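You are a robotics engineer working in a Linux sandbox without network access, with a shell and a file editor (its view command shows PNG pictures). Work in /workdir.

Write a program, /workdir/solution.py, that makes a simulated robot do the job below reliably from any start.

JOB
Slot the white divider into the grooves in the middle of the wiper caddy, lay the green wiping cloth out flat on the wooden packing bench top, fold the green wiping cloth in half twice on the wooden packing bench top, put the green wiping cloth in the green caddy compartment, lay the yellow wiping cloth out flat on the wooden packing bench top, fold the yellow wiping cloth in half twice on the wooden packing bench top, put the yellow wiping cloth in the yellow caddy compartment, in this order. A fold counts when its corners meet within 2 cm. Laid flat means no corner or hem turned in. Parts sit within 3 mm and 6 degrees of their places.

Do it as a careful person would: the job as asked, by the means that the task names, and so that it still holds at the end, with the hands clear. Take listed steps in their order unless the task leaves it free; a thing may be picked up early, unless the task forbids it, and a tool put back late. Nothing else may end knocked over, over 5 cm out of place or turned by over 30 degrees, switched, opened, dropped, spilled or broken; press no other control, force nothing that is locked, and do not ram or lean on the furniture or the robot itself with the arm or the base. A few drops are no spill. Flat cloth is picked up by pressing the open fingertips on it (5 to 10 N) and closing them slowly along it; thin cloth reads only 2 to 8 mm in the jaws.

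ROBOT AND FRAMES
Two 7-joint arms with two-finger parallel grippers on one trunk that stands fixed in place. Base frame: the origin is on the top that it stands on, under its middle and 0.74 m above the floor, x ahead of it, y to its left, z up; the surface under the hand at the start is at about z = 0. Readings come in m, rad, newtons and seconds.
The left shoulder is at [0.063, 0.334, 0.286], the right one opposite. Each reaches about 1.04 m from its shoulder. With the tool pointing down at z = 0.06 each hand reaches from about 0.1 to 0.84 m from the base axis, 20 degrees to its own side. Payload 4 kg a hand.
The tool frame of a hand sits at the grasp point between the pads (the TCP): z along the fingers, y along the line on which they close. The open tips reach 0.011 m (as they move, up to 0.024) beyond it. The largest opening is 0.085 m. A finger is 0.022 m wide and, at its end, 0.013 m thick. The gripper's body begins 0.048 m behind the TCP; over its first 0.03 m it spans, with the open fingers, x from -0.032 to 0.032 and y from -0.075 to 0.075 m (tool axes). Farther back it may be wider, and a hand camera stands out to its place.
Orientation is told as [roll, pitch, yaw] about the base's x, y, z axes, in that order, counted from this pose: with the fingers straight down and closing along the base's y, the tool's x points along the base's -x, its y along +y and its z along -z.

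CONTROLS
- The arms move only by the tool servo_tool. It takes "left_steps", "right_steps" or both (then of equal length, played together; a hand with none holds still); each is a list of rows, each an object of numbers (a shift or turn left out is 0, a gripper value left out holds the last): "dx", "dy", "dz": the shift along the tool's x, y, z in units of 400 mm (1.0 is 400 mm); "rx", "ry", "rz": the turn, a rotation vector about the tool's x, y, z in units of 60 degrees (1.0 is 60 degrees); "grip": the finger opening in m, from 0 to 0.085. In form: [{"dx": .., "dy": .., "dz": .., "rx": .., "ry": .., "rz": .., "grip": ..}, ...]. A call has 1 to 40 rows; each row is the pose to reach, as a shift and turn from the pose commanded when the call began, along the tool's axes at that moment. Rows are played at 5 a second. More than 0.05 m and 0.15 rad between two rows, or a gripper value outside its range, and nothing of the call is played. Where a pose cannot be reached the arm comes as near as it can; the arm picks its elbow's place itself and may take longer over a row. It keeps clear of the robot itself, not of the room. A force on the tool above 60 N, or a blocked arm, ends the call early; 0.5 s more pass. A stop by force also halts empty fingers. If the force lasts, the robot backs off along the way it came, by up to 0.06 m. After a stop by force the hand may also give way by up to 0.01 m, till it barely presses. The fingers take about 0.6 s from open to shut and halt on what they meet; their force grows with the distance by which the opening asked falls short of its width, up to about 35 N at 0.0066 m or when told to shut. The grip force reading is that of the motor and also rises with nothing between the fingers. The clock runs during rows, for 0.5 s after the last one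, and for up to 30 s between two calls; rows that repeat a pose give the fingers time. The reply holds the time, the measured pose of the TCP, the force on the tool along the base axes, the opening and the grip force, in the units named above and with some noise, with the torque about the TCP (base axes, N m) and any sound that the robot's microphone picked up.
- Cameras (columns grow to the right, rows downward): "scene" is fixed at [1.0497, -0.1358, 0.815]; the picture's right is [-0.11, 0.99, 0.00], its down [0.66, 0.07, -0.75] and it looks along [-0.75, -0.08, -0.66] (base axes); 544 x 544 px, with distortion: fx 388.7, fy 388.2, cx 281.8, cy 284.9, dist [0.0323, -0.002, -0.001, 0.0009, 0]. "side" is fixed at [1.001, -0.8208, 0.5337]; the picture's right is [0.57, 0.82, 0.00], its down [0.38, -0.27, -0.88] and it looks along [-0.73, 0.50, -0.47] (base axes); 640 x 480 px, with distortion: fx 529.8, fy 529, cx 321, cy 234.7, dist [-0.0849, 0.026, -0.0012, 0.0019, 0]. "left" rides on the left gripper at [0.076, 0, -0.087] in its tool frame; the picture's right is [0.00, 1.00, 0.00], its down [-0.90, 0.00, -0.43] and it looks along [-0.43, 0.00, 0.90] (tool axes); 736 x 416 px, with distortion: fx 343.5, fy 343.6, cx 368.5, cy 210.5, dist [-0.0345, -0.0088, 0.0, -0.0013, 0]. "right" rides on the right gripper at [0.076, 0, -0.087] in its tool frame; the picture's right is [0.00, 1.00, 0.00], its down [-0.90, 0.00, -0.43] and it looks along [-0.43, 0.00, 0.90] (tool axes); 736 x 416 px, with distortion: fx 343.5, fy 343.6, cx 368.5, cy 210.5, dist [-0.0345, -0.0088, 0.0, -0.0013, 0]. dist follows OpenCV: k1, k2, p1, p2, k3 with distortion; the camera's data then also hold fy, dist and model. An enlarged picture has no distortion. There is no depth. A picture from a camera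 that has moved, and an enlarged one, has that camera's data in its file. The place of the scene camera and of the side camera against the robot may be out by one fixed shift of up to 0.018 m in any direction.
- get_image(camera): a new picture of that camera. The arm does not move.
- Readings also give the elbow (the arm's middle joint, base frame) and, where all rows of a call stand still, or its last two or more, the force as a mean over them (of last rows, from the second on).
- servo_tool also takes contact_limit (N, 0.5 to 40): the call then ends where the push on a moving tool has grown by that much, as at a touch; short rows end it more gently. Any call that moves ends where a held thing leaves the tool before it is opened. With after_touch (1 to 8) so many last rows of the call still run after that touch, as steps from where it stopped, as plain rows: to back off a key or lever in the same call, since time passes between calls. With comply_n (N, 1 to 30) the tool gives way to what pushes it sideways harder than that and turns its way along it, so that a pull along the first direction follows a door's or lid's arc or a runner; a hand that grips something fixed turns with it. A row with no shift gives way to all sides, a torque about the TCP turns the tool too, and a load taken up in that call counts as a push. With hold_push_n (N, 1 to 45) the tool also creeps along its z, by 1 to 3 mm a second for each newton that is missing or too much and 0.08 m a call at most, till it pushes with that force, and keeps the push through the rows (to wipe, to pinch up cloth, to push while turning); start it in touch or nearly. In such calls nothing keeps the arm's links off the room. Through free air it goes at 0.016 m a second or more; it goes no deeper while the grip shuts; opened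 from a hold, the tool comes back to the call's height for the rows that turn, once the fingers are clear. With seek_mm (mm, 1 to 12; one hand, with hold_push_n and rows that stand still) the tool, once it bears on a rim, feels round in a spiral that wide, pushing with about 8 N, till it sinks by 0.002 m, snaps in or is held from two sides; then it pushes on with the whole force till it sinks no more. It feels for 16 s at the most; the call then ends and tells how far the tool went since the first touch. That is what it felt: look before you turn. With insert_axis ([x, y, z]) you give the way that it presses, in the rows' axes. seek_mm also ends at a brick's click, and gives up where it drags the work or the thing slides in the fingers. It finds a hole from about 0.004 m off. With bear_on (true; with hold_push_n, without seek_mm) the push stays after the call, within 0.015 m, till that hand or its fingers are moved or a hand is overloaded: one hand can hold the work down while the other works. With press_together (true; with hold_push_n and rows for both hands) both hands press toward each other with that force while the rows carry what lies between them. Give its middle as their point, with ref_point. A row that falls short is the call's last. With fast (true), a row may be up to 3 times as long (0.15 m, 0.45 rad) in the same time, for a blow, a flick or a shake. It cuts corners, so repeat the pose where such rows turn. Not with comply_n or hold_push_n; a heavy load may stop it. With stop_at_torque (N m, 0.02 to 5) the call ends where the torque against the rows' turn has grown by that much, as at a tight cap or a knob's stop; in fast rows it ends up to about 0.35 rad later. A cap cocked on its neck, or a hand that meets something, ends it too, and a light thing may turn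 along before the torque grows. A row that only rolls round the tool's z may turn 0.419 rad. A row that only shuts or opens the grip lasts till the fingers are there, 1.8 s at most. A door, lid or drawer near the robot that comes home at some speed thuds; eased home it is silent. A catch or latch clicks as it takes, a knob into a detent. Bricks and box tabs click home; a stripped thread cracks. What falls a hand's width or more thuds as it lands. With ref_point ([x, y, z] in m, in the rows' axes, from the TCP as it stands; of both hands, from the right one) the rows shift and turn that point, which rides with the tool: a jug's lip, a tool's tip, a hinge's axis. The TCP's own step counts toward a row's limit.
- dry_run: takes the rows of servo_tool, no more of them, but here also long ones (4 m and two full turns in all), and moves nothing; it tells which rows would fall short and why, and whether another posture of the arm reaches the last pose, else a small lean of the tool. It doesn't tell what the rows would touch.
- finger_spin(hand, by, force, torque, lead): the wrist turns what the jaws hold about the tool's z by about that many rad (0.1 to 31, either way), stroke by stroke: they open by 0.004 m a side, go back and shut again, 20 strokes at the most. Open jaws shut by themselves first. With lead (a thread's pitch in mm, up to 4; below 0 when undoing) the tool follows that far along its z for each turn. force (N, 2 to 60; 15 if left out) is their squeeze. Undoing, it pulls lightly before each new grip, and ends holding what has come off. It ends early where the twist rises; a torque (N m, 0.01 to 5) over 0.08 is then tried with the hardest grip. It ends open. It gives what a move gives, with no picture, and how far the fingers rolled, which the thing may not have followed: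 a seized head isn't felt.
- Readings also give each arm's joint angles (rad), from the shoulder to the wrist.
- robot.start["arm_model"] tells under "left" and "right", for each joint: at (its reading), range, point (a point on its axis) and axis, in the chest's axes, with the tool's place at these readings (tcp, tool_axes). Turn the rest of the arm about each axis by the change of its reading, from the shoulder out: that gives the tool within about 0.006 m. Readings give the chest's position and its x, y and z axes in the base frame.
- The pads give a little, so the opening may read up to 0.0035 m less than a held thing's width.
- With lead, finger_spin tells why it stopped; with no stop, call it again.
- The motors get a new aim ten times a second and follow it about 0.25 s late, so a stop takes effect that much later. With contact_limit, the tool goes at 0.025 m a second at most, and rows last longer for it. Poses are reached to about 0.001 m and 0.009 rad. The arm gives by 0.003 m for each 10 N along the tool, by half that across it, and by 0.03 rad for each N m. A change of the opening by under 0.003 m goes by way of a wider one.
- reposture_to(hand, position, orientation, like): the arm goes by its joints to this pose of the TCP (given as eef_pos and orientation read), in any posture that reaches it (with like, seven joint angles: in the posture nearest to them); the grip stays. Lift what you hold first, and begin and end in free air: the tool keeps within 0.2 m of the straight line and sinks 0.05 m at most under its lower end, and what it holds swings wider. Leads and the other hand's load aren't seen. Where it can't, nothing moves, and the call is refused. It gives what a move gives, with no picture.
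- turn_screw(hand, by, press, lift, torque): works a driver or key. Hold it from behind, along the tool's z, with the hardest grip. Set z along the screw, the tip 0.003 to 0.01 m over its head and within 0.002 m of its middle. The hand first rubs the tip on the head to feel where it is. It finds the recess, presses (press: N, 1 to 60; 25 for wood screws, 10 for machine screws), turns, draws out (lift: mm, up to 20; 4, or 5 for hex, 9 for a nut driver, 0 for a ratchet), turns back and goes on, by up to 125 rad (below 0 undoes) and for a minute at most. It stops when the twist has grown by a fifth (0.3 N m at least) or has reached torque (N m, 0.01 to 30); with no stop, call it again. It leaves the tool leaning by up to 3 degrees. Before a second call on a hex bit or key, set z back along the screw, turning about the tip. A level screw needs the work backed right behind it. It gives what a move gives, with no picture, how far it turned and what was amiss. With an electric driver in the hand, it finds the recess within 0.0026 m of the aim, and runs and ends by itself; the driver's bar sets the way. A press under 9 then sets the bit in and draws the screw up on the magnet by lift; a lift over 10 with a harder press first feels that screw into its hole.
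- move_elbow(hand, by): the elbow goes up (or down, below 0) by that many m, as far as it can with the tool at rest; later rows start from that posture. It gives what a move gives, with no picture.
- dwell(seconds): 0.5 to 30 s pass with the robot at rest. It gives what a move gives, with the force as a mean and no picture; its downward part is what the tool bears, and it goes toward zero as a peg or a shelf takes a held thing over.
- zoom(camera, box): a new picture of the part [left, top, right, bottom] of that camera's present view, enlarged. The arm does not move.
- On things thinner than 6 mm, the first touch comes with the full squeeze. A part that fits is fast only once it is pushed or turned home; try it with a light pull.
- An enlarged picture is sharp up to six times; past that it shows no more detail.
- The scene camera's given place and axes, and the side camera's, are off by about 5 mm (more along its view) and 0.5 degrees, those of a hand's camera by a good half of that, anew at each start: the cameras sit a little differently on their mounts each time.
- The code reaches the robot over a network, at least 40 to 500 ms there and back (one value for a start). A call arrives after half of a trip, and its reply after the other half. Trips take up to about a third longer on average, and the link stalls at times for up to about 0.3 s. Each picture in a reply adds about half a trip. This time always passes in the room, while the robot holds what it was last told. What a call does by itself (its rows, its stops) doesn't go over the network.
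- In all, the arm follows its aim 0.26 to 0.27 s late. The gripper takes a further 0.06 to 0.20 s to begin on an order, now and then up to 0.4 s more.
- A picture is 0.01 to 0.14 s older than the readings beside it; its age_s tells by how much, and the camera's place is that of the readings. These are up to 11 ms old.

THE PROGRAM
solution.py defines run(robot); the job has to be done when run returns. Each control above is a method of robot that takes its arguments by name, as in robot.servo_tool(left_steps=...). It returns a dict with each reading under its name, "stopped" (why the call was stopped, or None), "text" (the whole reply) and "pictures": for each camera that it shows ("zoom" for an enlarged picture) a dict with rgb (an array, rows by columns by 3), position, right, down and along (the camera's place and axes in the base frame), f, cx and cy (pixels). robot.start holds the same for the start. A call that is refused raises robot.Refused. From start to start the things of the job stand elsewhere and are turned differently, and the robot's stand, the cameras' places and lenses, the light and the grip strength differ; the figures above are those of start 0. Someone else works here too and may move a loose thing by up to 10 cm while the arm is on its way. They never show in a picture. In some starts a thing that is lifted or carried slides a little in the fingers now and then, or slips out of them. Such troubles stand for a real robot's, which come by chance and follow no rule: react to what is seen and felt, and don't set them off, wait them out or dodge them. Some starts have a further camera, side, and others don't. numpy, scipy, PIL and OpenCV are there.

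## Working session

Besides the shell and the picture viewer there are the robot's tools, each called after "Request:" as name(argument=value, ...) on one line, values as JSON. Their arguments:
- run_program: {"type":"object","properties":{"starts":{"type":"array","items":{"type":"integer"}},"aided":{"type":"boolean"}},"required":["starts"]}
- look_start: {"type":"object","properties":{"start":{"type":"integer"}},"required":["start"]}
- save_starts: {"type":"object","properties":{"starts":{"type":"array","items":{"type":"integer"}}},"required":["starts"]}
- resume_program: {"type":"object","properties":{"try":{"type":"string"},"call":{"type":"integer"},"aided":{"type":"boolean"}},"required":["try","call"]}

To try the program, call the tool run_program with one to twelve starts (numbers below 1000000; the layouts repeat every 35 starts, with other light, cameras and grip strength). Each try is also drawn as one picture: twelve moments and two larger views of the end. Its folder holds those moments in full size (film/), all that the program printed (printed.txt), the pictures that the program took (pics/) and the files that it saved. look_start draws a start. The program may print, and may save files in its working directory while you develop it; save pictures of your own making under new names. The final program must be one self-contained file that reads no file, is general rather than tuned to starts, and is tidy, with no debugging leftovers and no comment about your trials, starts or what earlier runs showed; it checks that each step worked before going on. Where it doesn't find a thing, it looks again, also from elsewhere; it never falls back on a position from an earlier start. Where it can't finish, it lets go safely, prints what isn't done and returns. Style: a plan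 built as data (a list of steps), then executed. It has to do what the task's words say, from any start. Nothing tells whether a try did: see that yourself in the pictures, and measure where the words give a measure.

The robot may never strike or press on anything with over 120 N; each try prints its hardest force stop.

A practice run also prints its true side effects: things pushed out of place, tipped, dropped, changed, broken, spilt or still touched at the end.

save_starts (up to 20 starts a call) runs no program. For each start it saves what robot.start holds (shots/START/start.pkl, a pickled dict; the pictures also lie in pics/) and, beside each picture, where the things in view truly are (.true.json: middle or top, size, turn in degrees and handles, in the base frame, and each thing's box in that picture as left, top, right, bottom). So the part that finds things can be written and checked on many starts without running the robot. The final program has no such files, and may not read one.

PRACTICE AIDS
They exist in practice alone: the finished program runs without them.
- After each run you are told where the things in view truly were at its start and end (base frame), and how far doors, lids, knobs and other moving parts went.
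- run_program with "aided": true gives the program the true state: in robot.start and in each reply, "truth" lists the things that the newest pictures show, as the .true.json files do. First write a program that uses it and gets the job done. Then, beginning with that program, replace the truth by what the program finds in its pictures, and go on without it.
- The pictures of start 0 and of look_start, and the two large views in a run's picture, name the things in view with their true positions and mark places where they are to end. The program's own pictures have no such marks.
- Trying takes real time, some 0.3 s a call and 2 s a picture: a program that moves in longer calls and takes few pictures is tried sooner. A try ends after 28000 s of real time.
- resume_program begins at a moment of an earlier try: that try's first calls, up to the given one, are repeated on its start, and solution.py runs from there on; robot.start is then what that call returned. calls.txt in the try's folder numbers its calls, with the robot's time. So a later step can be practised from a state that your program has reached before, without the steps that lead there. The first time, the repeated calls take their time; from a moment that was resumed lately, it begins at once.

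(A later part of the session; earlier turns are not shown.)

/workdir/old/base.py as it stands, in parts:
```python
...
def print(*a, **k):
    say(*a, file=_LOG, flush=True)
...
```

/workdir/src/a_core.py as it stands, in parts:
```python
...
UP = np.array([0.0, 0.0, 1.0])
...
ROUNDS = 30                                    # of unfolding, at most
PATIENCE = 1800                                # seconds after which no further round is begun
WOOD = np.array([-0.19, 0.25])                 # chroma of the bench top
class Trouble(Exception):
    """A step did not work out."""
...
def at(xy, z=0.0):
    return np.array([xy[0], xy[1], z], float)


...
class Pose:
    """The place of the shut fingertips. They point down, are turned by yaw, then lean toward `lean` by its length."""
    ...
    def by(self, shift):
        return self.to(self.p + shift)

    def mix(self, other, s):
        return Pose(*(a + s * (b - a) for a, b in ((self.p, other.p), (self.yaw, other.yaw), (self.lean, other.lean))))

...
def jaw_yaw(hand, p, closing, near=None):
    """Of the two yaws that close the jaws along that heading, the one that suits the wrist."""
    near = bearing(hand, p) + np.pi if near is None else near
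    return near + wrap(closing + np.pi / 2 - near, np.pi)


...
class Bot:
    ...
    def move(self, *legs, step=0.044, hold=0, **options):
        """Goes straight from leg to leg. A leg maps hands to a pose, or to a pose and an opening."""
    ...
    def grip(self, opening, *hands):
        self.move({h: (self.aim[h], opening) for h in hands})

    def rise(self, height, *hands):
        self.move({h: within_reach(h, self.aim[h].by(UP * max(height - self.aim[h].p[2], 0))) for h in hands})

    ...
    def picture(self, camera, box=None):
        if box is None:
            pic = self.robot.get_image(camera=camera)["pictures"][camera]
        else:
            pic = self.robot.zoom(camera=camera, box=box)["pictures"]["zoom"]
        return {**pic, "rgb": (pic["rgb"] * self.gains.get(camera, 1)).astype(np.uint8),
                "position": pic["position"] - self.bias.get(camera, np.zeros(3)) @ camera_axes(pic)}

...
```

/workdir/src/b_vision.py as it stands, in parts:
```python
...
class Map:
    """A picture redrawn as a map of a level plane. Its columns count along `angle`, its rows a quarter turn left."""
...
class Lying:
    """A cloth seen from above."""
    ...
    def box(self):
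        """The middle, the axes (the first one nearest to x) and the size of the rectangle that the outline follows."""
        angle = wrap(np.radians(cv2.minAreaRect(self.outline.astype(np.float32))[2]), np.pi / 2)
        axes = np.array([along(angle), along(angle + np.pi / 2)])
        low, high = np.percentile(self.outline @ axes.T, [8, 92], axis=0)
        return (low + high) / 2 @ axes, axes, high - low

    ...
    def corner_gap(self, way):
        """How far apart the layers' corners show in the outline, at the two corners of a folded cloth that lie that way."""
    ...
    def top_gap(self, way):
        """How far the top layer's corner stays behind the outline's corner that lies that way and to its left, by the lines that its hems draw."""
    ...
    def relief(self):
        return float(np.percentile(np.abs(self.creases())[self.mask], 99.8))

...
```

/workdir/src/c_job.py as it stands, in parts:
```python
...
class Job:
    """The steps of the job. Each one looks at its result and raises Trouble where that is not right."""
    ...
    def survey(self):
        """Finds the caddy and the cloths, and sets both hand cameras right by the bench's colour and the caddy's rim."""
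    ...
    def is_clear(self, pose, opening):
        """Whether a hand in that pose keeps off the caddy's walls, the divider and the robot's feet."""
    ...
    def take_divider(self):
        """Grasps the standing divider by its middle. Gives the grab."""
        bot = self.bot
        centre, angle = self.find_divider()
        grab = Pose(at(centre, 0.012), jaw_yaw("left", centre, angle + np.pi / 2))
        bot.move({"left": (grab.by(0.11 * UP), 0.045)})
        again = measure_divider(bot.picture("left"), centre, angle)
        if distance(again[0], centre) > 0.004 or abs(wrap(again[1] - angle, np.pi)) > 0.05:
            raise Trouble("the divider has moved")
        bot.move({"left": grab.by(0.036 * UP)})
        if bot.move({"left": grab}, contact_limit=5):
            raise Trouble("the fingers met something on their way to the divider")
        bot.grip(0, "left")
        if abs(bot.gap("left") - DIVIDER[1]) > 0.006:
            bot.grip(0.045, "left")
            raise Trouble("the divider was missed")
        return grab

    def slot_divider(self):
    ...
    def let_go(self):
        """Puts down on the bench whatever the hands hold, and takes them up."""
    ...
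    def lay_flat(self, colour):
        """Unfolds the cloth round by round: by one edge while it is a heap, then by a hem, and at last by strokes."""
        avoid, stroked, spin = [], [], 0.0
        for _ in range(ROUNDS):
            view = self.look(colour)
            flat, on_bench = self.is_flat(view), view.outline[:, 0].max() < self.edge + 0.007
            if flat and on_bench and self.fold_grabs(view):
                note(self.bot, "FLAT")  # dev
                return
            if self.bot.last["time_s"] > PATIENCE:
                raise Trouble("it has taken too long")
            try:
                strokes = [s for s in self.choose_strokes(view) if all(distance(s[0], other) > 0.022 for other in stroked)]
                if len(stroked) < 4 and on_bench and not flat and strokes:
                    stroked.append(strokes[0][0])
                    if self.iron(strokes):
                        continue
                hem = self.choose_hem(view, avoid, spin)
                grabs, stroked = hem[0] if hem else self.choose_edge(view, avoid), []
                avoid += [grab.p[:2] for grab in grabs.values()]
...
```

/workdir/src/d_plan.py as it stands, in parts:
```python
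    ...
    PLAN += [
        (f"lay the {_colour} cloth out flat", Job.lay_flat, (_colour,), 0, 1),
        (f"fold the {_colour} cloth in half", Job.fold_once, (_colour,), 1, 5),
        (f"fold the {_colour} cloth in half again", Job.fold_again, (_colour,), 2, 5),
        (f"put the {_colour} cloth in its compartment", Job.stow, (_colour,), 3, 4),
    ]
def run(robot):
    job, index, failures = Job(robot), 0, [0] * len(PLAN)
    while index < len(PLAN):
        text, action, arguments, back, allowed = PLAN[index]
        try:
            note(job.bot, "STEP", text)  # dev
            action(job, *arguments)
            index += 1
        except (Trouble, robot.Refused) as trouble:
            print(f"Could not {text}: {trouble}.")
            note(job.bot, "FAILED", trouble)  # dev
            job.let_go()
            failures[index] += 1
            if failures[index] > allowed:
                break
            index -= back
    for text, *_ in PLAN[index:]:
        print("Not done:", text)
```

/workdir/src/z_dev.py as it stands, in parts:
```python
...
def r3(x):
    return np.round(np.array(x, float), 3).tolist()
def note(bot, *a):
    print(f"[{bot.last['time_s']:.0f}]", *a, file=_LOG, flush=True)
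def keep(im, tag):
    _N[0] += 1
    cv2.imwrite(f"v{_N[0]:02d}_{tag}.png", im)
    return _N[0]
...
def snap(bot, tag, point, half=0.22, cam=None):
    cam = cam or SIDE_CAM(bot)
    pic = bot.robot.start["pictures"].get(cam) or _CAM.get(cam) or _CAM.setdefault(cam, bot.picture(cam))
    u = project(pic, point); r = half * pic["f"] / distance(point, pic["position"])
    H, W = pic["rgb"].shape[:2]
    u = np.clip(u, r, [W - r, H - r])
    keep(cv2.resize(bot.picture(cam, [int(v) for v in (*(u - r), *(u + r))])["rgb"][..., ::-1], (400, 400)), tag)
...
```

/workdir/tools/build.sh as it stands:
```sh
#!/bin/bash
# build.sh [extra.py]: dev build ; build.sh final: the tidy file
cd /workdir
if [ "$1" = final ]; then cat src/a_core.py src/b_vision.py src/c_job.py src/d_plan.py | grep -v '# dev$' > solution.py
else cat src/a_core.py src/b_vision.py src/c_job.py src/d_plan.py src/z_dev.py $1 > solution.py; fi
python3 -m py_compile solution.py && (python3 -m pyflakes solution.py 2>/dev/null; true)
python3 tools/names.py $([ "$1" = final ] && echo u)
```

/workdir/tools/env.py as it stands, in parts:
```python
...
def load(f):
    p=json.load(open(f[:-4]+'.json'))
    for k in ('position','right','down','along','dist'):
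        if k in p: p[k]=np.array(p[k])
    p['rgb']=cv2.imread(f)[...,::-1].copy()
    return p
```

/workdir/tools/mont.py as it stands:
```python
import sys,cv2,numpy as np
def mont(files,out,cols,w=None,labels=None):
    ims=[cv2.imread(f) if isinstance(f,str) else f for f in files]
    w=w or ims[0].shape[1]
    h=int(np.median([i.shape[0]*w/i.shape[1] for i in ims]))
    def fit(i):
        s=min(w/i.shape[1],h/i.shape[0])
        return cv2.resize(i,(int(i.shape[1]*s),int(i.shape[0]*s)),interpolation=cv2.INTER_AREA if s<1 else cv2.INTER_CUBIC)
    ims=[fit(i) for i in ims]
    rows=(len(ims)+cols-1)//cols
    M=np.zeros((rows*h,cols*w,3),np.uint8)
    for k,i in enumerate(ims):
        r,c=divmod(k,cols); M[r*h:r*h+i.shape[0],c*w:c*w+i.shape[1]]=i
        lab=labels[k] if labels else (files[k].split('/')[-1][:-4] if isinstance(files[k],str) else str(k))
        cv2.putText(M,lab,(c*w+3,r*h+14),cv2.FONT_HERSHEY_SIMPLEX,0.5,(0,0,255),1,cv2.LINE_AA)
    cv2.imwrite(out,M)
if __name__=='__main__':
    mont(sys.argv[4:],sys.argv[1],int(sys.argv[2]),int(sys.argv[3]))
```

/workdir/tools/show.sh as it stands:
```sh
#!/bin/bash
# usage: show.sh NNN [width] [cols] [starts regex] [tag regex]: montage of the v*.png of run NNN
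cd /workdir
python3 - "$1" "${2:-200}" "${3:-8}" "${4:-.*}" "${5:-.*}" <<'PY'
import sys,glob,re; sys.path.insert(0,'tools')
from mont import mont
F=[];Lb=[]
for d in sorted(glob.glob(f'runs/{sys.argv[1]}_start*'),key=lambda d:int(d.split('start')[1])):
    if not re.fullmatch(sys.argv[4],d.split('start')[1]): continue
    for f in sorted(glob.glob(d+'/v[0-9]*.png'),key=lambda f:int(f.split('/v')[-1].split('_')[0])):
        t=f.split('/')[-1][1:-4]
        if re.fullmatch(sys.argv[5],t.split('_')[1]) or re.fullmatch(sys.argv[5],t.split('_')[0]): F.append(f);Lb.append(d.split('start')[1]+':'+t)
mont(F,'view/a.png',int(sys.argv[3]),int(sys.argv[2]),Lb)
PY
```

View /workdir/runs/116_start423/film.png

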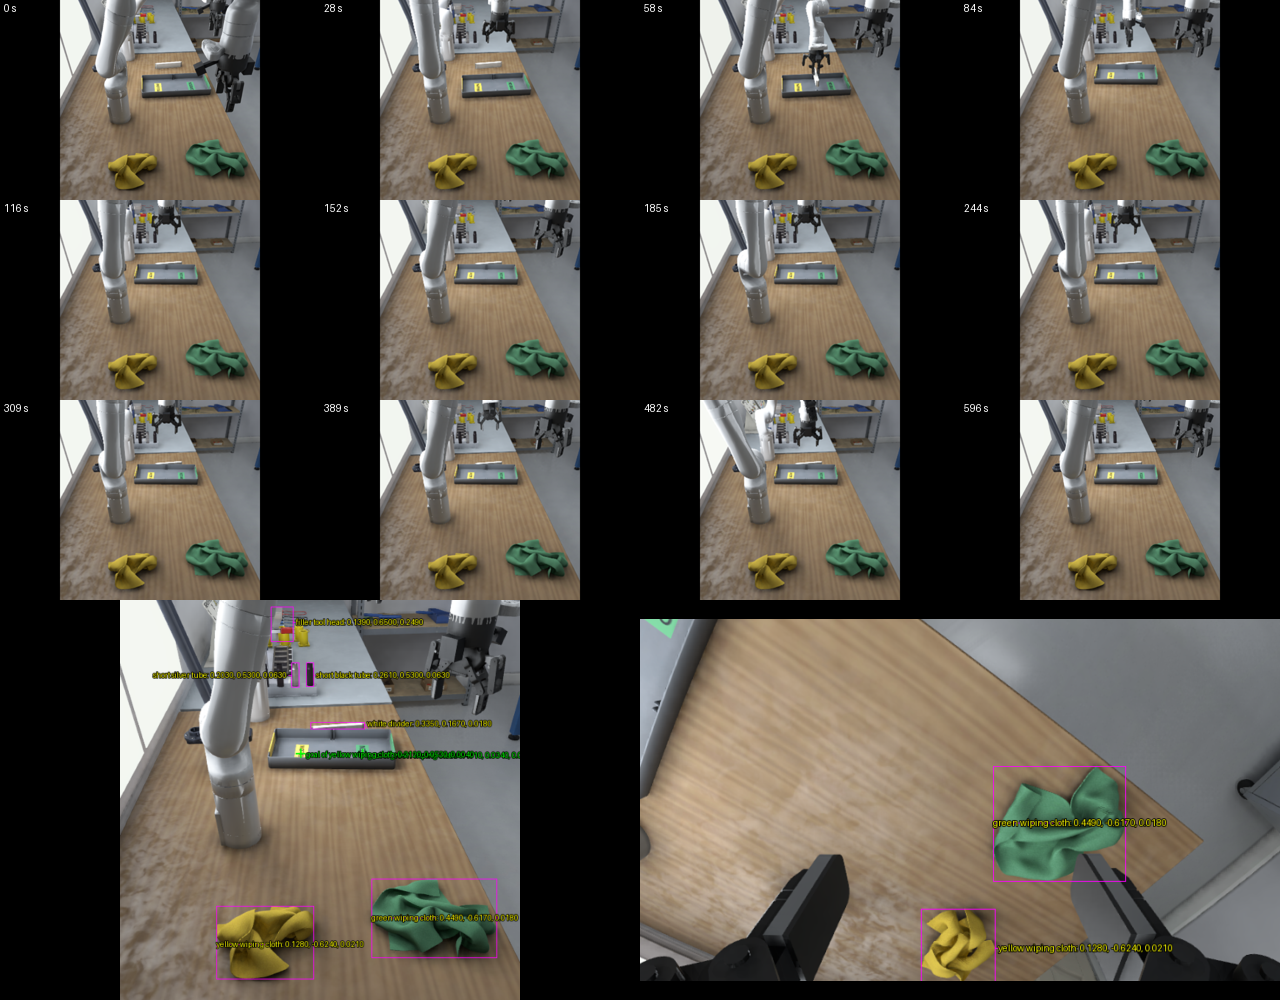

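View /workdir/runs/116_start453/film.png

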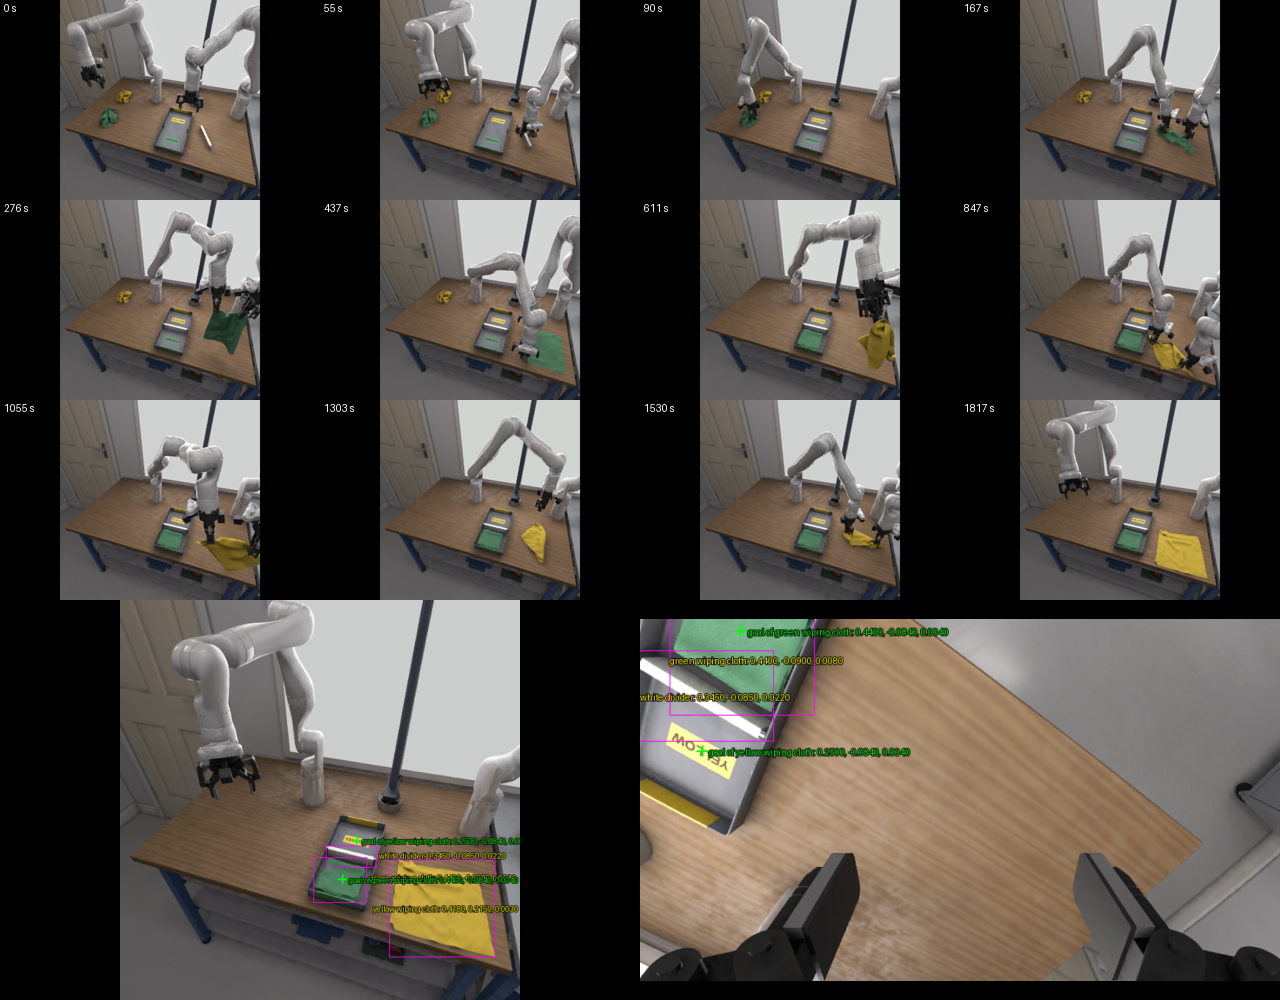

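```bash
cd /workdir; cat > /tmp/y1.py <<'E'
def run(robot):
    import traceback
    try:
        job = Job(robot); bot = job.bot; bot.shut.add("left")
        def see(tag):
            r = robot.dwell(seconds=0.6)
            note(bot, tag, r3(bot.aim["left"].p), r3(bot.aim["left"].yaw), r["left_ft_force"], r["left_moment"], r["left_finger_gap"])
            snap(bot, tag, np.array([0.345, bot.aim["left"].p[1], 0.05]), 0.22, "scene")
        see("stuck")
        keep(bot.picture("left")["rgb"][..., ::-1], "hand")
        bot.rise(0.085, "left"); see("risen")
        c = np.array([0.333, 0.166])
        grab = Pose(at(c, 0.012), jaw_yaw("left", c, np.radians(-176) + np.pi / 2))
        a = bot.aim["left"]
        for s in (0.3, 0.6):
            bot.move({"left": a.mix(grab.by(0.075 * UP), s)}, step=0.03); see(f"way")
    except Exception:
        print(traceback.format_exc()[-900:])
    print(open("log.txt").read())
E
tools/build.sh /tmp/y1.py
```

```text
undefined set() set()
```

Request:
resume_program(try="116_start423", call=28, aided=false)

```text
start 423: the program ran to its end; ended at 87 s after 13 calls; force stops 0; side effects: wc divider is still touched; picture: runs/117_start423/film.png
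truly, at the start (base frame, m): white divider middle [0.333, 0.166, 0.018], turned -176.0 degrees; green wiping cloth middle [0.449, -0.617, 0.018]; wooden packing bench top top [0.17, -0.225, 0.0], turned -90.0 degrees; green caddy compartment top [0.44, -0.085, 0.004], turned 90.0 degrees; yellow wiping cloth middle [0.128, -0.624, 0.021]; yellow caddy compartment top [0.25, -0.085, 0.004], turned 90.0 degrees; wiper caddy middle [0.345, -0.085, 0.02], turned 90.0 degrees
truly, at the end (base frame, m): white divider middle [0.338, 0.069, 0.08], turned 146.0 degrees; green wiping cloth middle [0.449, -0.617, 0.018]; wooden packing bench top top [0.17, -0.225, 0.0], turned -90.0 degrees; green caddy compartment top [0.438, -0.082, 0.004], turned 90.0 degrees; yellow wiping cloth middle [0.128, -0.624, 0.021]; yellow caddy compartment top [0.248, -0.082, 0.004], turned 90.0 degrees; wiper caddy middle [0.343, -0.082, 0.02], turned 90.0 degrees; white crossbar middle [0.402, 0.045, -0.199], turned 90.0 degrees; white crossbar middle [0.402, -0.007, -0.199], turned 86.0 degrees; white crossbar middle [0.402, -0.059, -0.199], turned 93.0 degrees; loose chain link middle [0.305, 0.23, -0.193], turned -94.0 degrees; loose chain link middle [0.403, 0.23, -0.193], turned 87.0 degrees; guide trough middle [0.298, -0.085, -0.2], turned 90.0 degrees; white crossbar middle [0.402, -0.111, -0.199], turned 90.0 degrees; chain kit board middle [0.31, -0.085, -0.215], turned 90.0 degrees; white crossbar middle [0.402, -0.163, -0.199], turned 86.0 degrees
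truly, parts that move: filler tool head slides from 0 (shut) to 40 (open) mm: 0 at the start, 0 to 0 on the way, 0 at the end
[70] stuck [0.343, -0.083, 0.028] 1.571 [0.5, 0.2, 0.7] [0.0, 0.02, -0.05] 0.016
[76] risen [0.342, -0.084, 0.085] 1.571 [0.2, -0.1, -0.1] [0.0, -0.02, 0.02] 0.016
[80] way [0.34, -0.008, 0.086] 2.065 [0.4, 0.2, -0.6] [-0.01, -0.03, -0.02] 0.016
[84] way [0.338, 0.069, 0.087] 2.557 [0.4, 0.0, -1.1] [0.0, -0.01, 0.01] 0.016
```

```bash
cd /workdir; cp old/final_0751.py solution.py; ls runs | tail -2; tools/show.sh 117 400 3
```

```text
116_start454
117_start423
```

View /workdir/view/a.png

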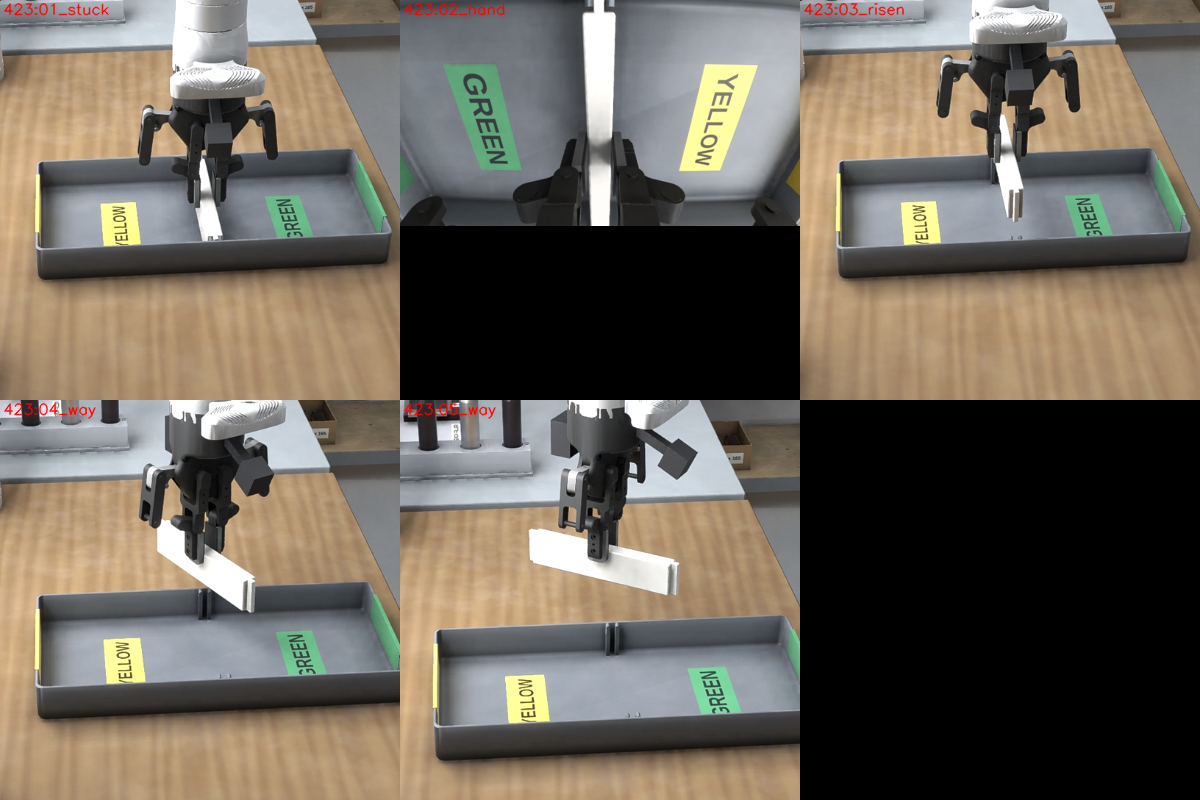

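```bash
cd /workdir; cp -r src old/src_1203; cat > /tmp/e4.py <<'E'
def sub(f,a,b):
    s=open(f).read(); assert s.count(a)==1,(a,s.count(a)); open(f,'w').write(s.replace(a,b))
A,C,D='src/a_core.py','src/c_job.py','src/d_plan.py'
sub(A,"PATIENCE = 1800                                # seconds after which no further round is begun","PATIENCE = 5000                                # seconds after which a step that fails is not tried again")
sub(C,"""            if self.bot.last["time_s"] > PATIENCE:
                raise Trouble("it has taken too long")
""","")
sub(D,"if failures[index] > allowed:",'if failures[index] > allowed or job.bot.last["time_s"] > PATIENCE:')
sub(D,"(_colour,), 0, 1),","(_colour,), 0, 3),")
sub(D,"(_colour,), 1, 5),","(_colour,), 1, 12),")
sub(D,"(_colour,), 2, 5),","(_colour,), 2, 12),")
sub(D,"(_colour,), 3, 4),","(_colour,), 3, 8),")
sub(C,"""        bot.move({"left": (grab.by(0.11 * UP), 0.045)})
""","""        opening = 0.045 if self.is_clear(grab, 0.045) else 0.026
        bot.move({"left": (grab.by(0.11 * UP), opening)})
""")
sub(C,"""            bot.grip(0.045, "left")
            raise Trouble("the divider was missed")
        return grab
""","""            bot.grip(opening, "left")
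            raise Trouble("the divider was missed")
        return grab

    def put_divider_back(self, grab):
        \"\"\"Carries the divider high over the rim, as it may hang askew, and stands it where it was taken.\"\"\"
        bot = self.bot
        bot.rise(0.14, "left")
        bot.move({"left": grab.by(0.128 * UP)}, {"left": grab.by(0.045 * UP)}, step=0.03)
        bot.move({"left": grab.by(-0.004 * UP)}, contact_limit=12)
""")
sub(C,"""                bot.rise(0.085, "left")
                bot.move({"left": grab.by(0.075 * UP)}, {"left": grab.by(0.03 * UP)}, step=0.03)
                bot.move({"left": grab.by(-0.004 * UP)}, contact_limit=12)
            raise
""","""                self.put_divider_back(grab)
            raise
""")
E
python3 /tmp/e4.py; tools/build.sh final; cp solution.py old/final_1205.py
cat > /tmp/y2.py <<'E'
_run2 = run
def run(robot):
    import traceback
    try:
        job = Job(robot); bot = job.bot; bot.shut.add("left")
        c = np.array([0.333, 0.166])
        grab = Pose(at(c, 0.012), jaw_yaw("left", c, np.radians(-176) + np.pi / 2))
        job.put_divider_back(grab)
        note(bot, "down", r3(bot.aim["left"].p), bot.last["left_ft_force"])
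        snap(bot, "down", at(c, 0.03), 0.2, "scene")
        bot.grip(0.035, "left"); bot.rise(0.1, "left")
        snap(bot, "free", at(c, 0.03), 0.2, "scene")
        job.let_go(); job.survey(); job.slot_divider(); note(bot, "DONE")
    except Exception:
        print(traceback.format_exc()[-900:])
    print(open("log.txt").read())
E
tools/build.sh /tmp/y2.py
```

```text
undefined set() set()
unused {'__init__', None, '_'} set()
undefined set() set()
```

Request:
resume_program(try="116_start423", call=28, aided=false)

```text
start 423: the program ran to its end; ended at 169 s after 47 calls; force stops 0; side effects: none; picture: runs/118_start423/film.png
truly, at the start (base frame, m): white divider middle [0.333, 0.166, 0.018], turned -176.0 degrees; green wiping cloth middle [0.449, -0.617, 0.018]; wooden packing bench top top [0.17, -0.225, 0.0], turned -90.0 degrees; green caddy compartment top [0.44, -0.085, 0.004], turned 90.0 degrees; yellow wiping cloth middle [0.128, -0.624, 0.021]; yellow caddy compartment top [0.25, -0.085, 0.004], turned 90.0 degrees; wiper caddy middle [0.345, -0.085, 0.02], turned 90.0 degrees
truly, at the end (base frame, m): white divider middle [0.344, -0.082, 0.022], turned 90.0 degrees; green wiping cloth middle [0.449, -0.617, 0.018]; wooden packing bench top top [0.17, -0.225, 0.0], turned -90.0 degrees; green caddy compartment top [0.439, -0.082, 0.004], turned 90.0 degrees; yellow wiping cloth middle [0.128, -0.624, 0.021]; yellow caddy compartment top [0.249, -0.083, 0.004], turned 90.0 degrees; wiper caddy middle [0.344, -0.082, 0.02], turned 90.0 degrees; white crossbar middle [0.402, -0.007, -0.199], turned 86.0 degrees; white crossbar middle [0.402, -0.059, -0.199], turned 93.0 degrees; white crossbar middle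 [0.402, 0.045, -0.199], turned 90.0 degrees; white crossbar middle [0.402, -0.111, -0.199], turned 90.0 degrees
truly, parts that move: filler tool head slides from 0 (shut) to 40 (open) mm: 0 at the start, 0 to 0 on the way, 0 at the end
[79] down [0.334, 0.166, 0.024] [-0.1, 0.0, 1.9]
[119] settle 0 left [-0.8, 0.5, -0.7, 1.1, 0.4, 1.6, -0.4] [-0.5, 0.5, 0.0, 1.1, 0.0, 1.5, -0.4] [-0.6, 0.5, -0.2, 1.1, 0.1, 1.5, -0.2]
[119] caddy [0.343, -0.082] 0.002 edge 0.572 [0.404, 0.194] 0.974 bias {'left': [0.0, -0.002, -0.0], 'right': [-0.002, -0.004, -0.001]}
[127] settle 0 left [0.1, 0.0, -1.0, 1.4, 0.2, 1.6, -1.0] [1.0, -0.0, 0.0, 1.4, 0.0, 1.7, -1.0] [0.1, 0.0, -1.0, 1.4, 0.2, 1.6, -1.0]
[132] divider [0.334, 0.1665, -175.9552, 0.1769, 0.0156]
[154] in [0.342, -0.08, 0.017] [-0.3, -0.6, 1.1]
[162]   !left p=[0.345, -0.082, 0.059] miss=0.041 0.01 f=[-0.1, -1.7, 3.8] gap=0.0043 q=[0.68, 0.76, -0.48, 1.62, 0.44, 0.86, 0.24] stopped in row 2 (left hand): the held thing left the tool; the commanded pose is now the measured one
[169] settle 0 left [0.3, 0.4, -0.7, 1.7, 0.1, 0.9, 0.6] [0.8, 0.3, 0.0, 1.7, 0.0, 1.1, 0.7] [0.7, 0.3, -0.1, 1.7, -0.2, 0.9, 0.8]
[169] seated [0.0004, 0.0008, -0.0001, 0.0396]
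[169] DONE
```

```bash
cd /workdir; cp old/final_1205.py solution.py; python3 - <<'E'
from PIL import Image
S=[434,443,447,448,451,452,454,421]
out=Image.new('RGB',(1920,1200))
for k,s in enumerate(S):
    im=Image.open(f'runs/116_start{s}/film.png').convert('RGB').crop((0,600,1280,1000)).resize((960,300))
    out.paste(im,((k%2)*960,(k//2)*300))
out.save('view/b.png')
E
ls runs/116_start434
```

```text
calls.txt
film.png
printed.txt
solution.py
```

View /workdir/view/b.png

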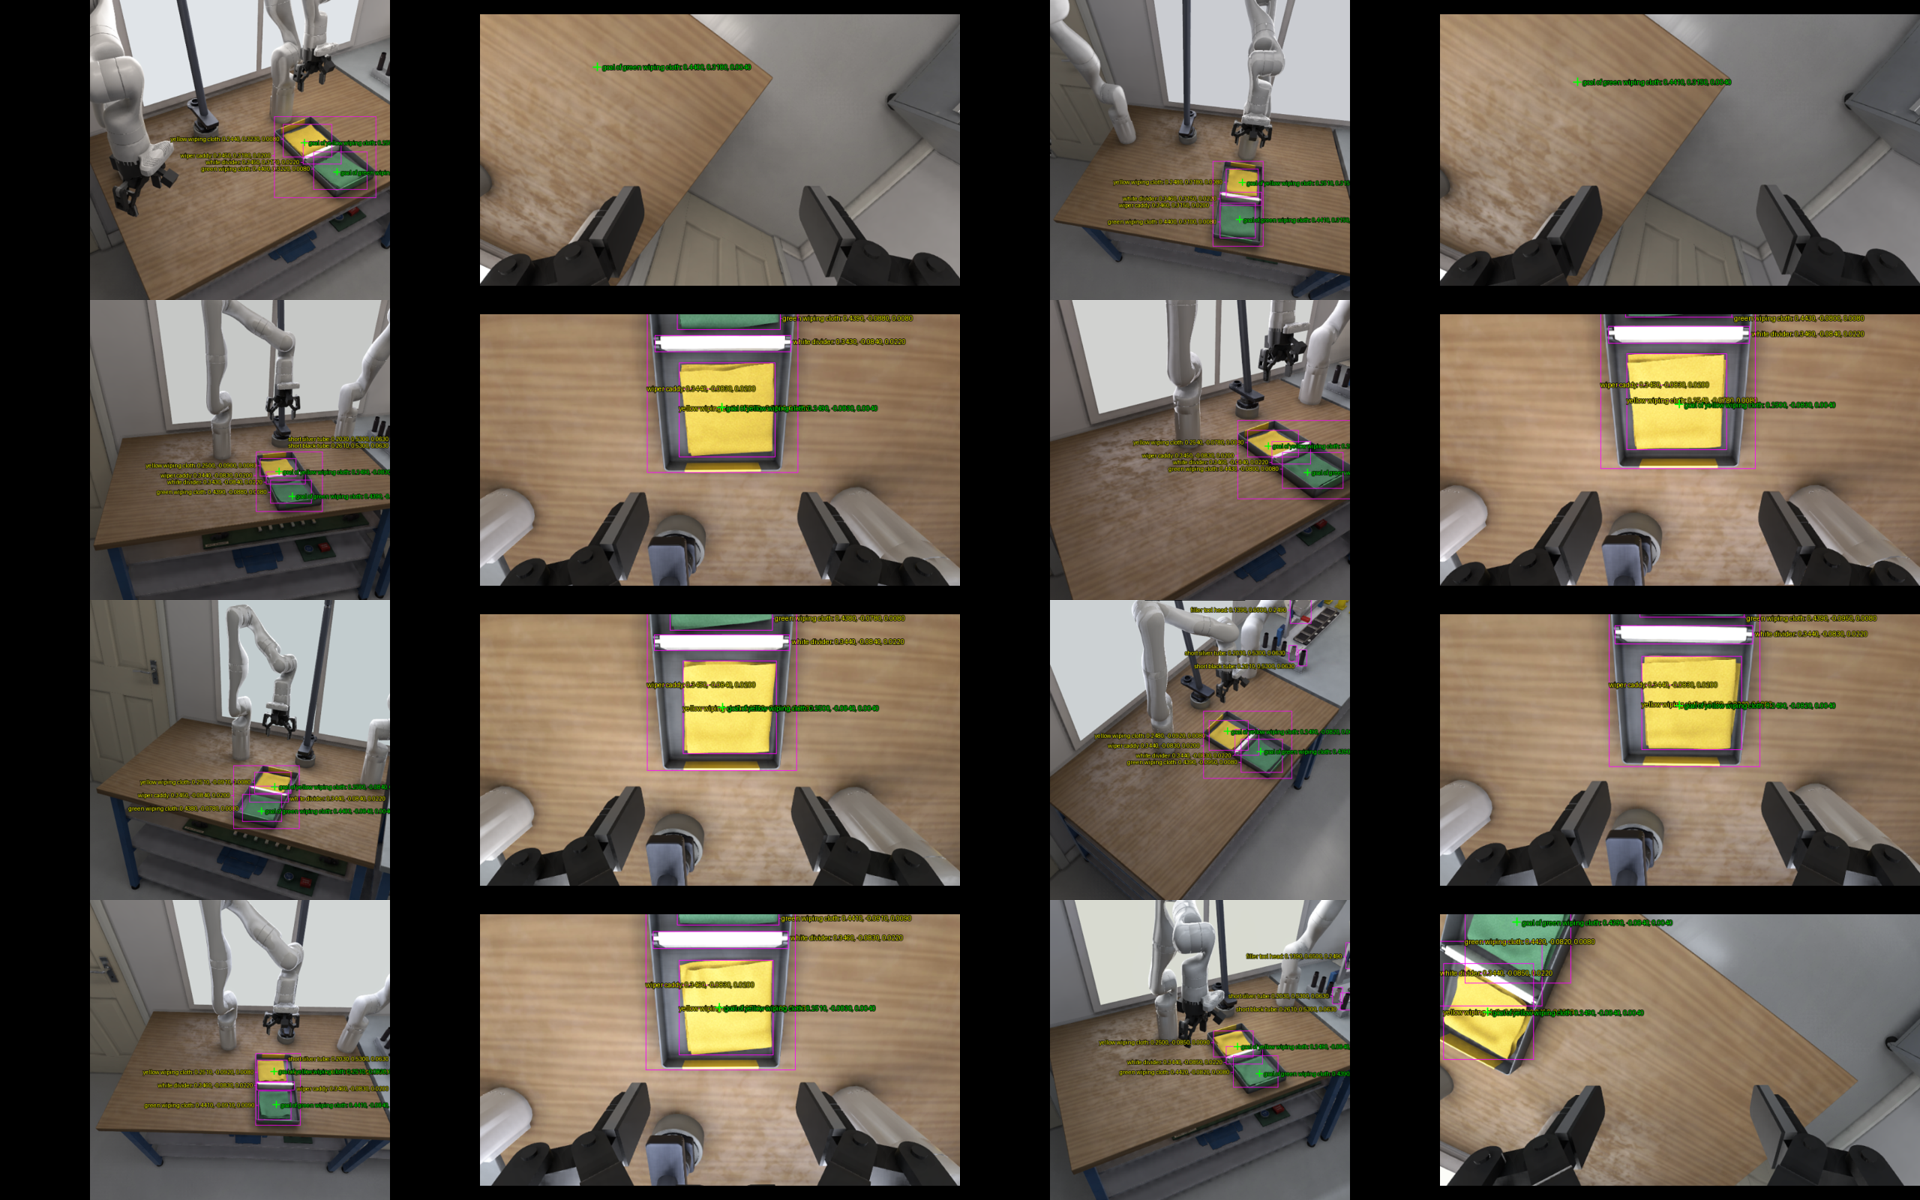

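```bash
cd /workdir; awk '{printf "%s:%s:%s ", $1,$2,substr($4,1,1); if ($4=="zoom") print ""}' runs/116_start420/calls.txt | head -40; echo; awk '{printf "%s:%s:%s ", $1,$2,substr($4,1,1); if ($4=="zoom") print ""}' runs/115_start300/calls.txt | sed -n 5,12p; grep -n "look\|FOLD\|scooped\|placed" runs/115_start300/log.txt | sed -n 4,14p | cut -c1-60
```

```text
1:4.9:s 2:6.0:s 3:6.0:g 4:6.2:g 5:11.5:s 6:11.6:g 7:17.0:s 8:18.2:s 9:18.2:g 10:22.9:s 11:23.0:g 12:27.1:s 13:27.2:g 14:31.1:r 15:33.7:r 16:37.8:s 17:37.9:g 18:41.0:s 19:41.0:g 20:42.1:s 21:44.1:s 22:45.9:s 23:48.7:s 24:49.7:s 25:50.7:s 26:52.1:s 27:54.7:s 28:55.7:s 29:56.7:s 30:57.9:s 31:60.1:s 32:61.1:s 33:62.5:s 34:62.6:g 35:66.0:r 36:70.6:s 37:70.6:z 
38:73.9:s 39:75.7:s 40:80.7:s 41:81.7:s 42:85.7:s 43:90.1:s 44:91.3:s 45:96.7:s 46:102.7:s 47:103.9:s 48:105.3:s 49:109.5:s 50:109.5:z 
51:114.4:s 52:116.2:s 53:120.5:s 54:121.4:s 55:125.5:s 56:127.7:s 57:128.8:s 58:131.1:s 59:137.1:s 60:138.3:s 61:139.7:s 62:143.8:s 63:144.0:z 
64:146.3:r 65:150.6:s 66:152.4:s 67:160.0:s 68:161.0:s 69:164.6:s 70:169.0:s 71:171.2:s 72:175.4:s 73:176.4:s 74:179.6:s 75:180.8:s 76:185.8:s 77:187.0:s 78:187.0:z 
79:189.1:r 80:190.6:s 81:190.6:z 
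82:194.8:s 83:196.6:s 84:201.0:s 85:202.1:s 86:203.7:s 87:205.1:s 88:207.7:s 89:209.2:s 90:213.0:s 91:215.9:s 92:216.0:z 
93:218.5:r 94:220.7:s 95:220.8:z 
96:225.6:s 97:227.4:s 98:242.1:s 99:243.1:s 100:246.5:s 101:251.0:s 102:253.0:s 103:257.5:s 104:258.5:s 105:261.7:s 106:262.9:s 107:266.2:s 108:266.3:z 
109:270.4:s 110:272.2:s 111:279.8:s 112:280.8:s 113:283.7:s 114:287.8:s 115:290.0:s 116:294.4:s 117:295.4:s 118:301.8:s 119:302.8:s 120:304.4:s 121:308.6:s 122:308.6:z 
123:311.4:r 124:313.6:s 125:313.7:z 
126:319.0:s 127:321.8:s 128:323.2:s 129:327.8:s 130:327.9:z 
131:333.4:s 132:336.2:s 133:337.4:s 134:342.0:s 135:342.1:z 
136:347.1:s 137:348.9:s 138:358.1:s 139:359.1:s 140:363.6:s 141:365.8:s 142:370.0:s 143:371.1:s 144:374.3:s 145:375.5:s 146:380.3:s 147:381.5:s 148:381.6:z 
149:383.6:r 150:388.4:s 151:390.2:s 152:397.6:s 153:398.6:s 154:400.4:s 155:402.4:s 156:405.4:s 157:406.4:s 158:408.6:s 159:413.6:s 160:413.7:z 
161:418.0:s 162:420.4:s 163:421.4:s 164:425.4:s 165:425.5:z 
166:427.4:s 167:432.2:s 168:436.6:s 169:438.0:s 170:440.2:s 171:441.8:s 172:441.9:z 
173:443.1:s 174:446.6:s 175:447.4:s 176:448.2:s 177:451.1:r 178:454.0:s 179:454.0:z 
180:458.7:s 181:460.5:s 182:469.5:s 183:470.5:s 184:473.3:s 185:476.8:s 186:479.0:s 187:483.6:s 188:484.6:s 189:490.1:s 190:491.3:s 191:495.1:s 192:495.3:z 
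193:497.3:r 194:501.9:s 195:503.7:s 196:511.3:s 197:512.3:s 198:516.4:s 199:520.3:s 200:522.5:s 201:526.9:s 202:527.9:s 203:531.7:s 204:533.2:s 205:538.2:s 206:539.4:s 207:539.4:z 
208:541.7:r 209:543.3:s 210:543.3:z 
211:547.8:s 212:549.6:s 213:557.8:s 214:558.8:s 215:563.1:s 216:565.3:s 217:569.5:s 218:570.5:s 219:573.7:s 220:574.9:s 221:579.9:s 222:581.3:s 223:581.4:z 
224:586.8:s 225:588.6:s 226:596.4:s 227:597.4:s 228:599.8:s 229:601.4:s 230:604.5:s 231:605.9:s 232:609.7:s 233:613.4:s 234:613.4:z 
235:615.6:r 236:620.9:s 237:622.5:s 238:625.7:s 239:627.5:s 240:630.6:s 241:633.4:s 242:633.5:z 
243:637.9:s 244:639.7:s 245:648.5:s 246:649.5:s 247:653.6:s 248:655.8:s 249:660.2:s 250:661.2:s 251:669.0:s 252:670.2:s 253:675.4:s 254:676.8:s 255:676.9:z 
256:679.3:r 257:684.0:s 258:685.8:s 259:694.4:s 260:695.5:s 261:697.2:s 262:699.1:s 263:702.1:s 264:703.3:s 265:704.7:s 266:708.9:s 267:709.0:z 
268:713.5:s 269:715.9:s 270:716.9:s 271:720.1:s 272:720.2:z 
273:722.2:s 274:727.0:s 275:728.2:s 276:732.6:s 277:734.0:s 278:736.4:s 279:738.0:s 280:738.0:z 
281:739.4:s 282:742.1:s 283:742.9:s 284:743.7:s 285:746.0:r 286:749.0:s 287:749.0:z 
288:754.9:s 289:756.7:s 290:764.5:s 291:765.5:s 292:769.6:s 293:773.2:s 294:775.4:s 295:780.0:s 296:781.1:s 297:782.1:s 298:783.5:s 299:784.8:s 300:786.2:s 301:789.9:s 302:789.9:z 
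303:791.9:s 304:792.1:z 
305:797.6:s 306:799.4:s 307:808.0:s 308:808.9:s 309:812.4:s 310:814.6:s 311:815.9:s 312:818.3:s 313:824.3:s 314:825.7:s 315:827.2:s 316:831.4:s 317:831.5:z 
318:836.5:s 319:838.3:s 320:843.3:s 321:844.3:s 322:848.4:s 323:853.0:s 324:855.2:s 325:859.7:s 326:860.7:s 327:866.5:s 328:868.2:s 329:871.6:s 330:871.7:z 
331:874.2:r 332:879.1:s 333:880.9:s 334:888.5:s 335:889.5:s 336:893.1:s 337:897.2:s 338:899.2:s 339:903.6:s 340:904.8:s 341:908.0:s 342:909.2:s 343:914.0:s 344:915.2:s 345:915.3:z 
346:920.0:s 347:921.8:s 348:929.8:s 349:930.8:s 350:934.9:s 351:937.1:s 352:941.6:s 353:942.6:s 354:948.6:s 355:950.3:s 356:955.1:s 357:956.3:s 358:956.3:z 
359:958.7:r 360:963.5:s 361:965.3:s 362:972.9:s 363:973.9:s 364:976.5:s 365:978.3:s 366:981.5:s 367:982.7:s 368:984.4:s 369:988.6:s 370:988.7:z 
371:993.4:s 372:995.8:s 373:996.8:s 374:1000.0:s 375:1000.0:z 
376:1003.1:s 377:1007.9:s 378:1009.0:s 379:1013.5:s 380:1014.9:s 381:1017.2:s 382:1018.8:s 383:1018.9:z 
384:1020.4:s 385:1023.9:s 386:1024.6:s 387:1025.4:s 388:1028.2:r 389:1031.1:s 390:1031.2:z 
391:1035.8:s 392:1038.1:s 393:1041.3:s 394:1042.3:s 395:1044.4:s 396:1046.0:s 397:1048.8:s 398:1050.2:s 399:1053.8:s 400:1056.1:r 401:1059.0:s 402:1059.1:z 
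403:1061.6:r 404:1066.5:s 405:1068.3:s 406:1075.9:s 407:1076.9:s 408:1079.8:s 409:1082.9:s 410:1085.0:s 411:1087.2:s 412:1093.2:s 413:1094.4:s 414:1095.8:s 415:1099.8:s 416:1099.9:z 

69:164.6:r 70:169.5:s 71:171.5:s 72:180.3:s 73:181.4:s 74:184.8:s 75:188.9:s 76:191.3:s 77:196.0:s 78:197.2:s 79:200.6:s 80:202.0:s 81:205.8:s 82:206.0:z 
83:211.3:s 84:213.3:s 85:221.9:s 86:223.1:s 87:227.4:s 88:231.6:s 89:234.0:s 90:238.7:s 91:239.9:s 92:243.3:s 93:244.7:s 94:249.8:s 95:251.2:s 96:251.4:z 
97:256.8:s 98:258.8:s 99:261.8:s 100:263.0:s 101:265.2:s 102:267.2:s 103:270.4:s 104:271.8:s 105:273.5:s 106:278.1:s 107:278.3:z 
108:283.8:s 109:286.4:s 110:287.6:s 111:291.0:s 112:291.3:z 
113:293.7:s 114:298.8:s 115:299.0:z 
116:303.7:s 117:305.3:s 118:307.7:s 119:309.7:s 120:310.0:z 
121:312.2:s 122:315.3:s 123:316.3:s 124:317.3:s 125:319.3:r 126:322.5:s 127:322.7:z 
128:327.7:s 129:329.7:s 130:338.3:s 131:339.5:s 132:341.0:s 133:342.4:s 134:343.8:s 135:348.2:s 136:349.8:s 137:351.2:s 138:355.5:s 139:355.8:z 
25:[206] look 4 g area 0.708 at [0.416, 0.206] flaws [1.3, 1
29:[251] look 5 g area 1.001 at [0.407, 0.17] flaws [0.9, 1.
33:[278] look 6 g area 0.507 at [0.43, 0.207] flaws [1.1, 1.
34:[278] FOLD 1 extra [0.003, 0.001] overhang 0.004 gap 0.00
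37:[291] look 7 g area 0.505 at [0.449, 0.209] flaws [1.3, 1
39:[299] scooped 0.0038 26.5 [-1.6, -0.3, 4.9] lean 0.54
40:[304] placed 0.0027 0.118 [0.451, 0.209] 0.0
41:[310] look 9 g area 0.258 at [0.374, 0.21] flaws [1.7, 2.
42:[310] FOLD 2 extra [0.005, 0.0] overhang 0.007 gap 0.012 
46:[322] look 11 g area 0.262 at [0.374, 0.21] flaws [1.7, 2
53:[358] look 12 g area 0.270 at [0.359, 0.199] flaws [2.6, 
```

```bash
cd /workdir; cat > /tmp/t9.py <<'E'
import sys,pickle,glob,numpy as np,cv2
sys.path.insert(0,'.'); import solution as S
rows=[]
for s,ns in ((298,(16,18)),(300,(9,11)),(302,(19,21)),(295,(8,10))):
    ims=[]
    for n in ns:
        pic,col,c,z=pickle.load(open(f'runs/115_start{s}/w{n:02d}.pkl','rb')); pic['rgb']=cv2.imdecode(pic['rgb'],1)
        v=S.Lying(pic,col,c,0.007); way=np.array([-1.,0])
        print(s,n,round(v.top_gap(way),4),round(v.corner_gap(way),4),round(v.relief(),2),np.round(v.box()[2],3))
        ims.append(np.ascontiguousarray(S.Map(pic,v.centre,0.007,0.1,0.0005).rgb[...,::-1].transpose(1,0,2)[::-1,::-1]))
    rows.append(np.vstack(ims))
cv2.imwrite('view/a.png',np.hstack(rows))
E
python3 /tmp/t9.py
```

```text
298 16 0.027 0.004 0.43 [0.143 0.138]
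298 18 0.0294 0.0 0.4 [0.142 0.137]
300 9 0.0198 0.0 0.32 [0.142 0.137]
300 11 0.0216 0.0129 0.3 [0.141 0.137]
302 19 0.0202 0.0133 0.39 [0.14  0.141]
302 21 0.0202 0.0119 0.4 [0.139 0.14 ]
295 8 0.0105 0.0202 0.23 [0.14 0.14]
295 10 0.011 0.0198 0.22 [0.14  0.139]
```

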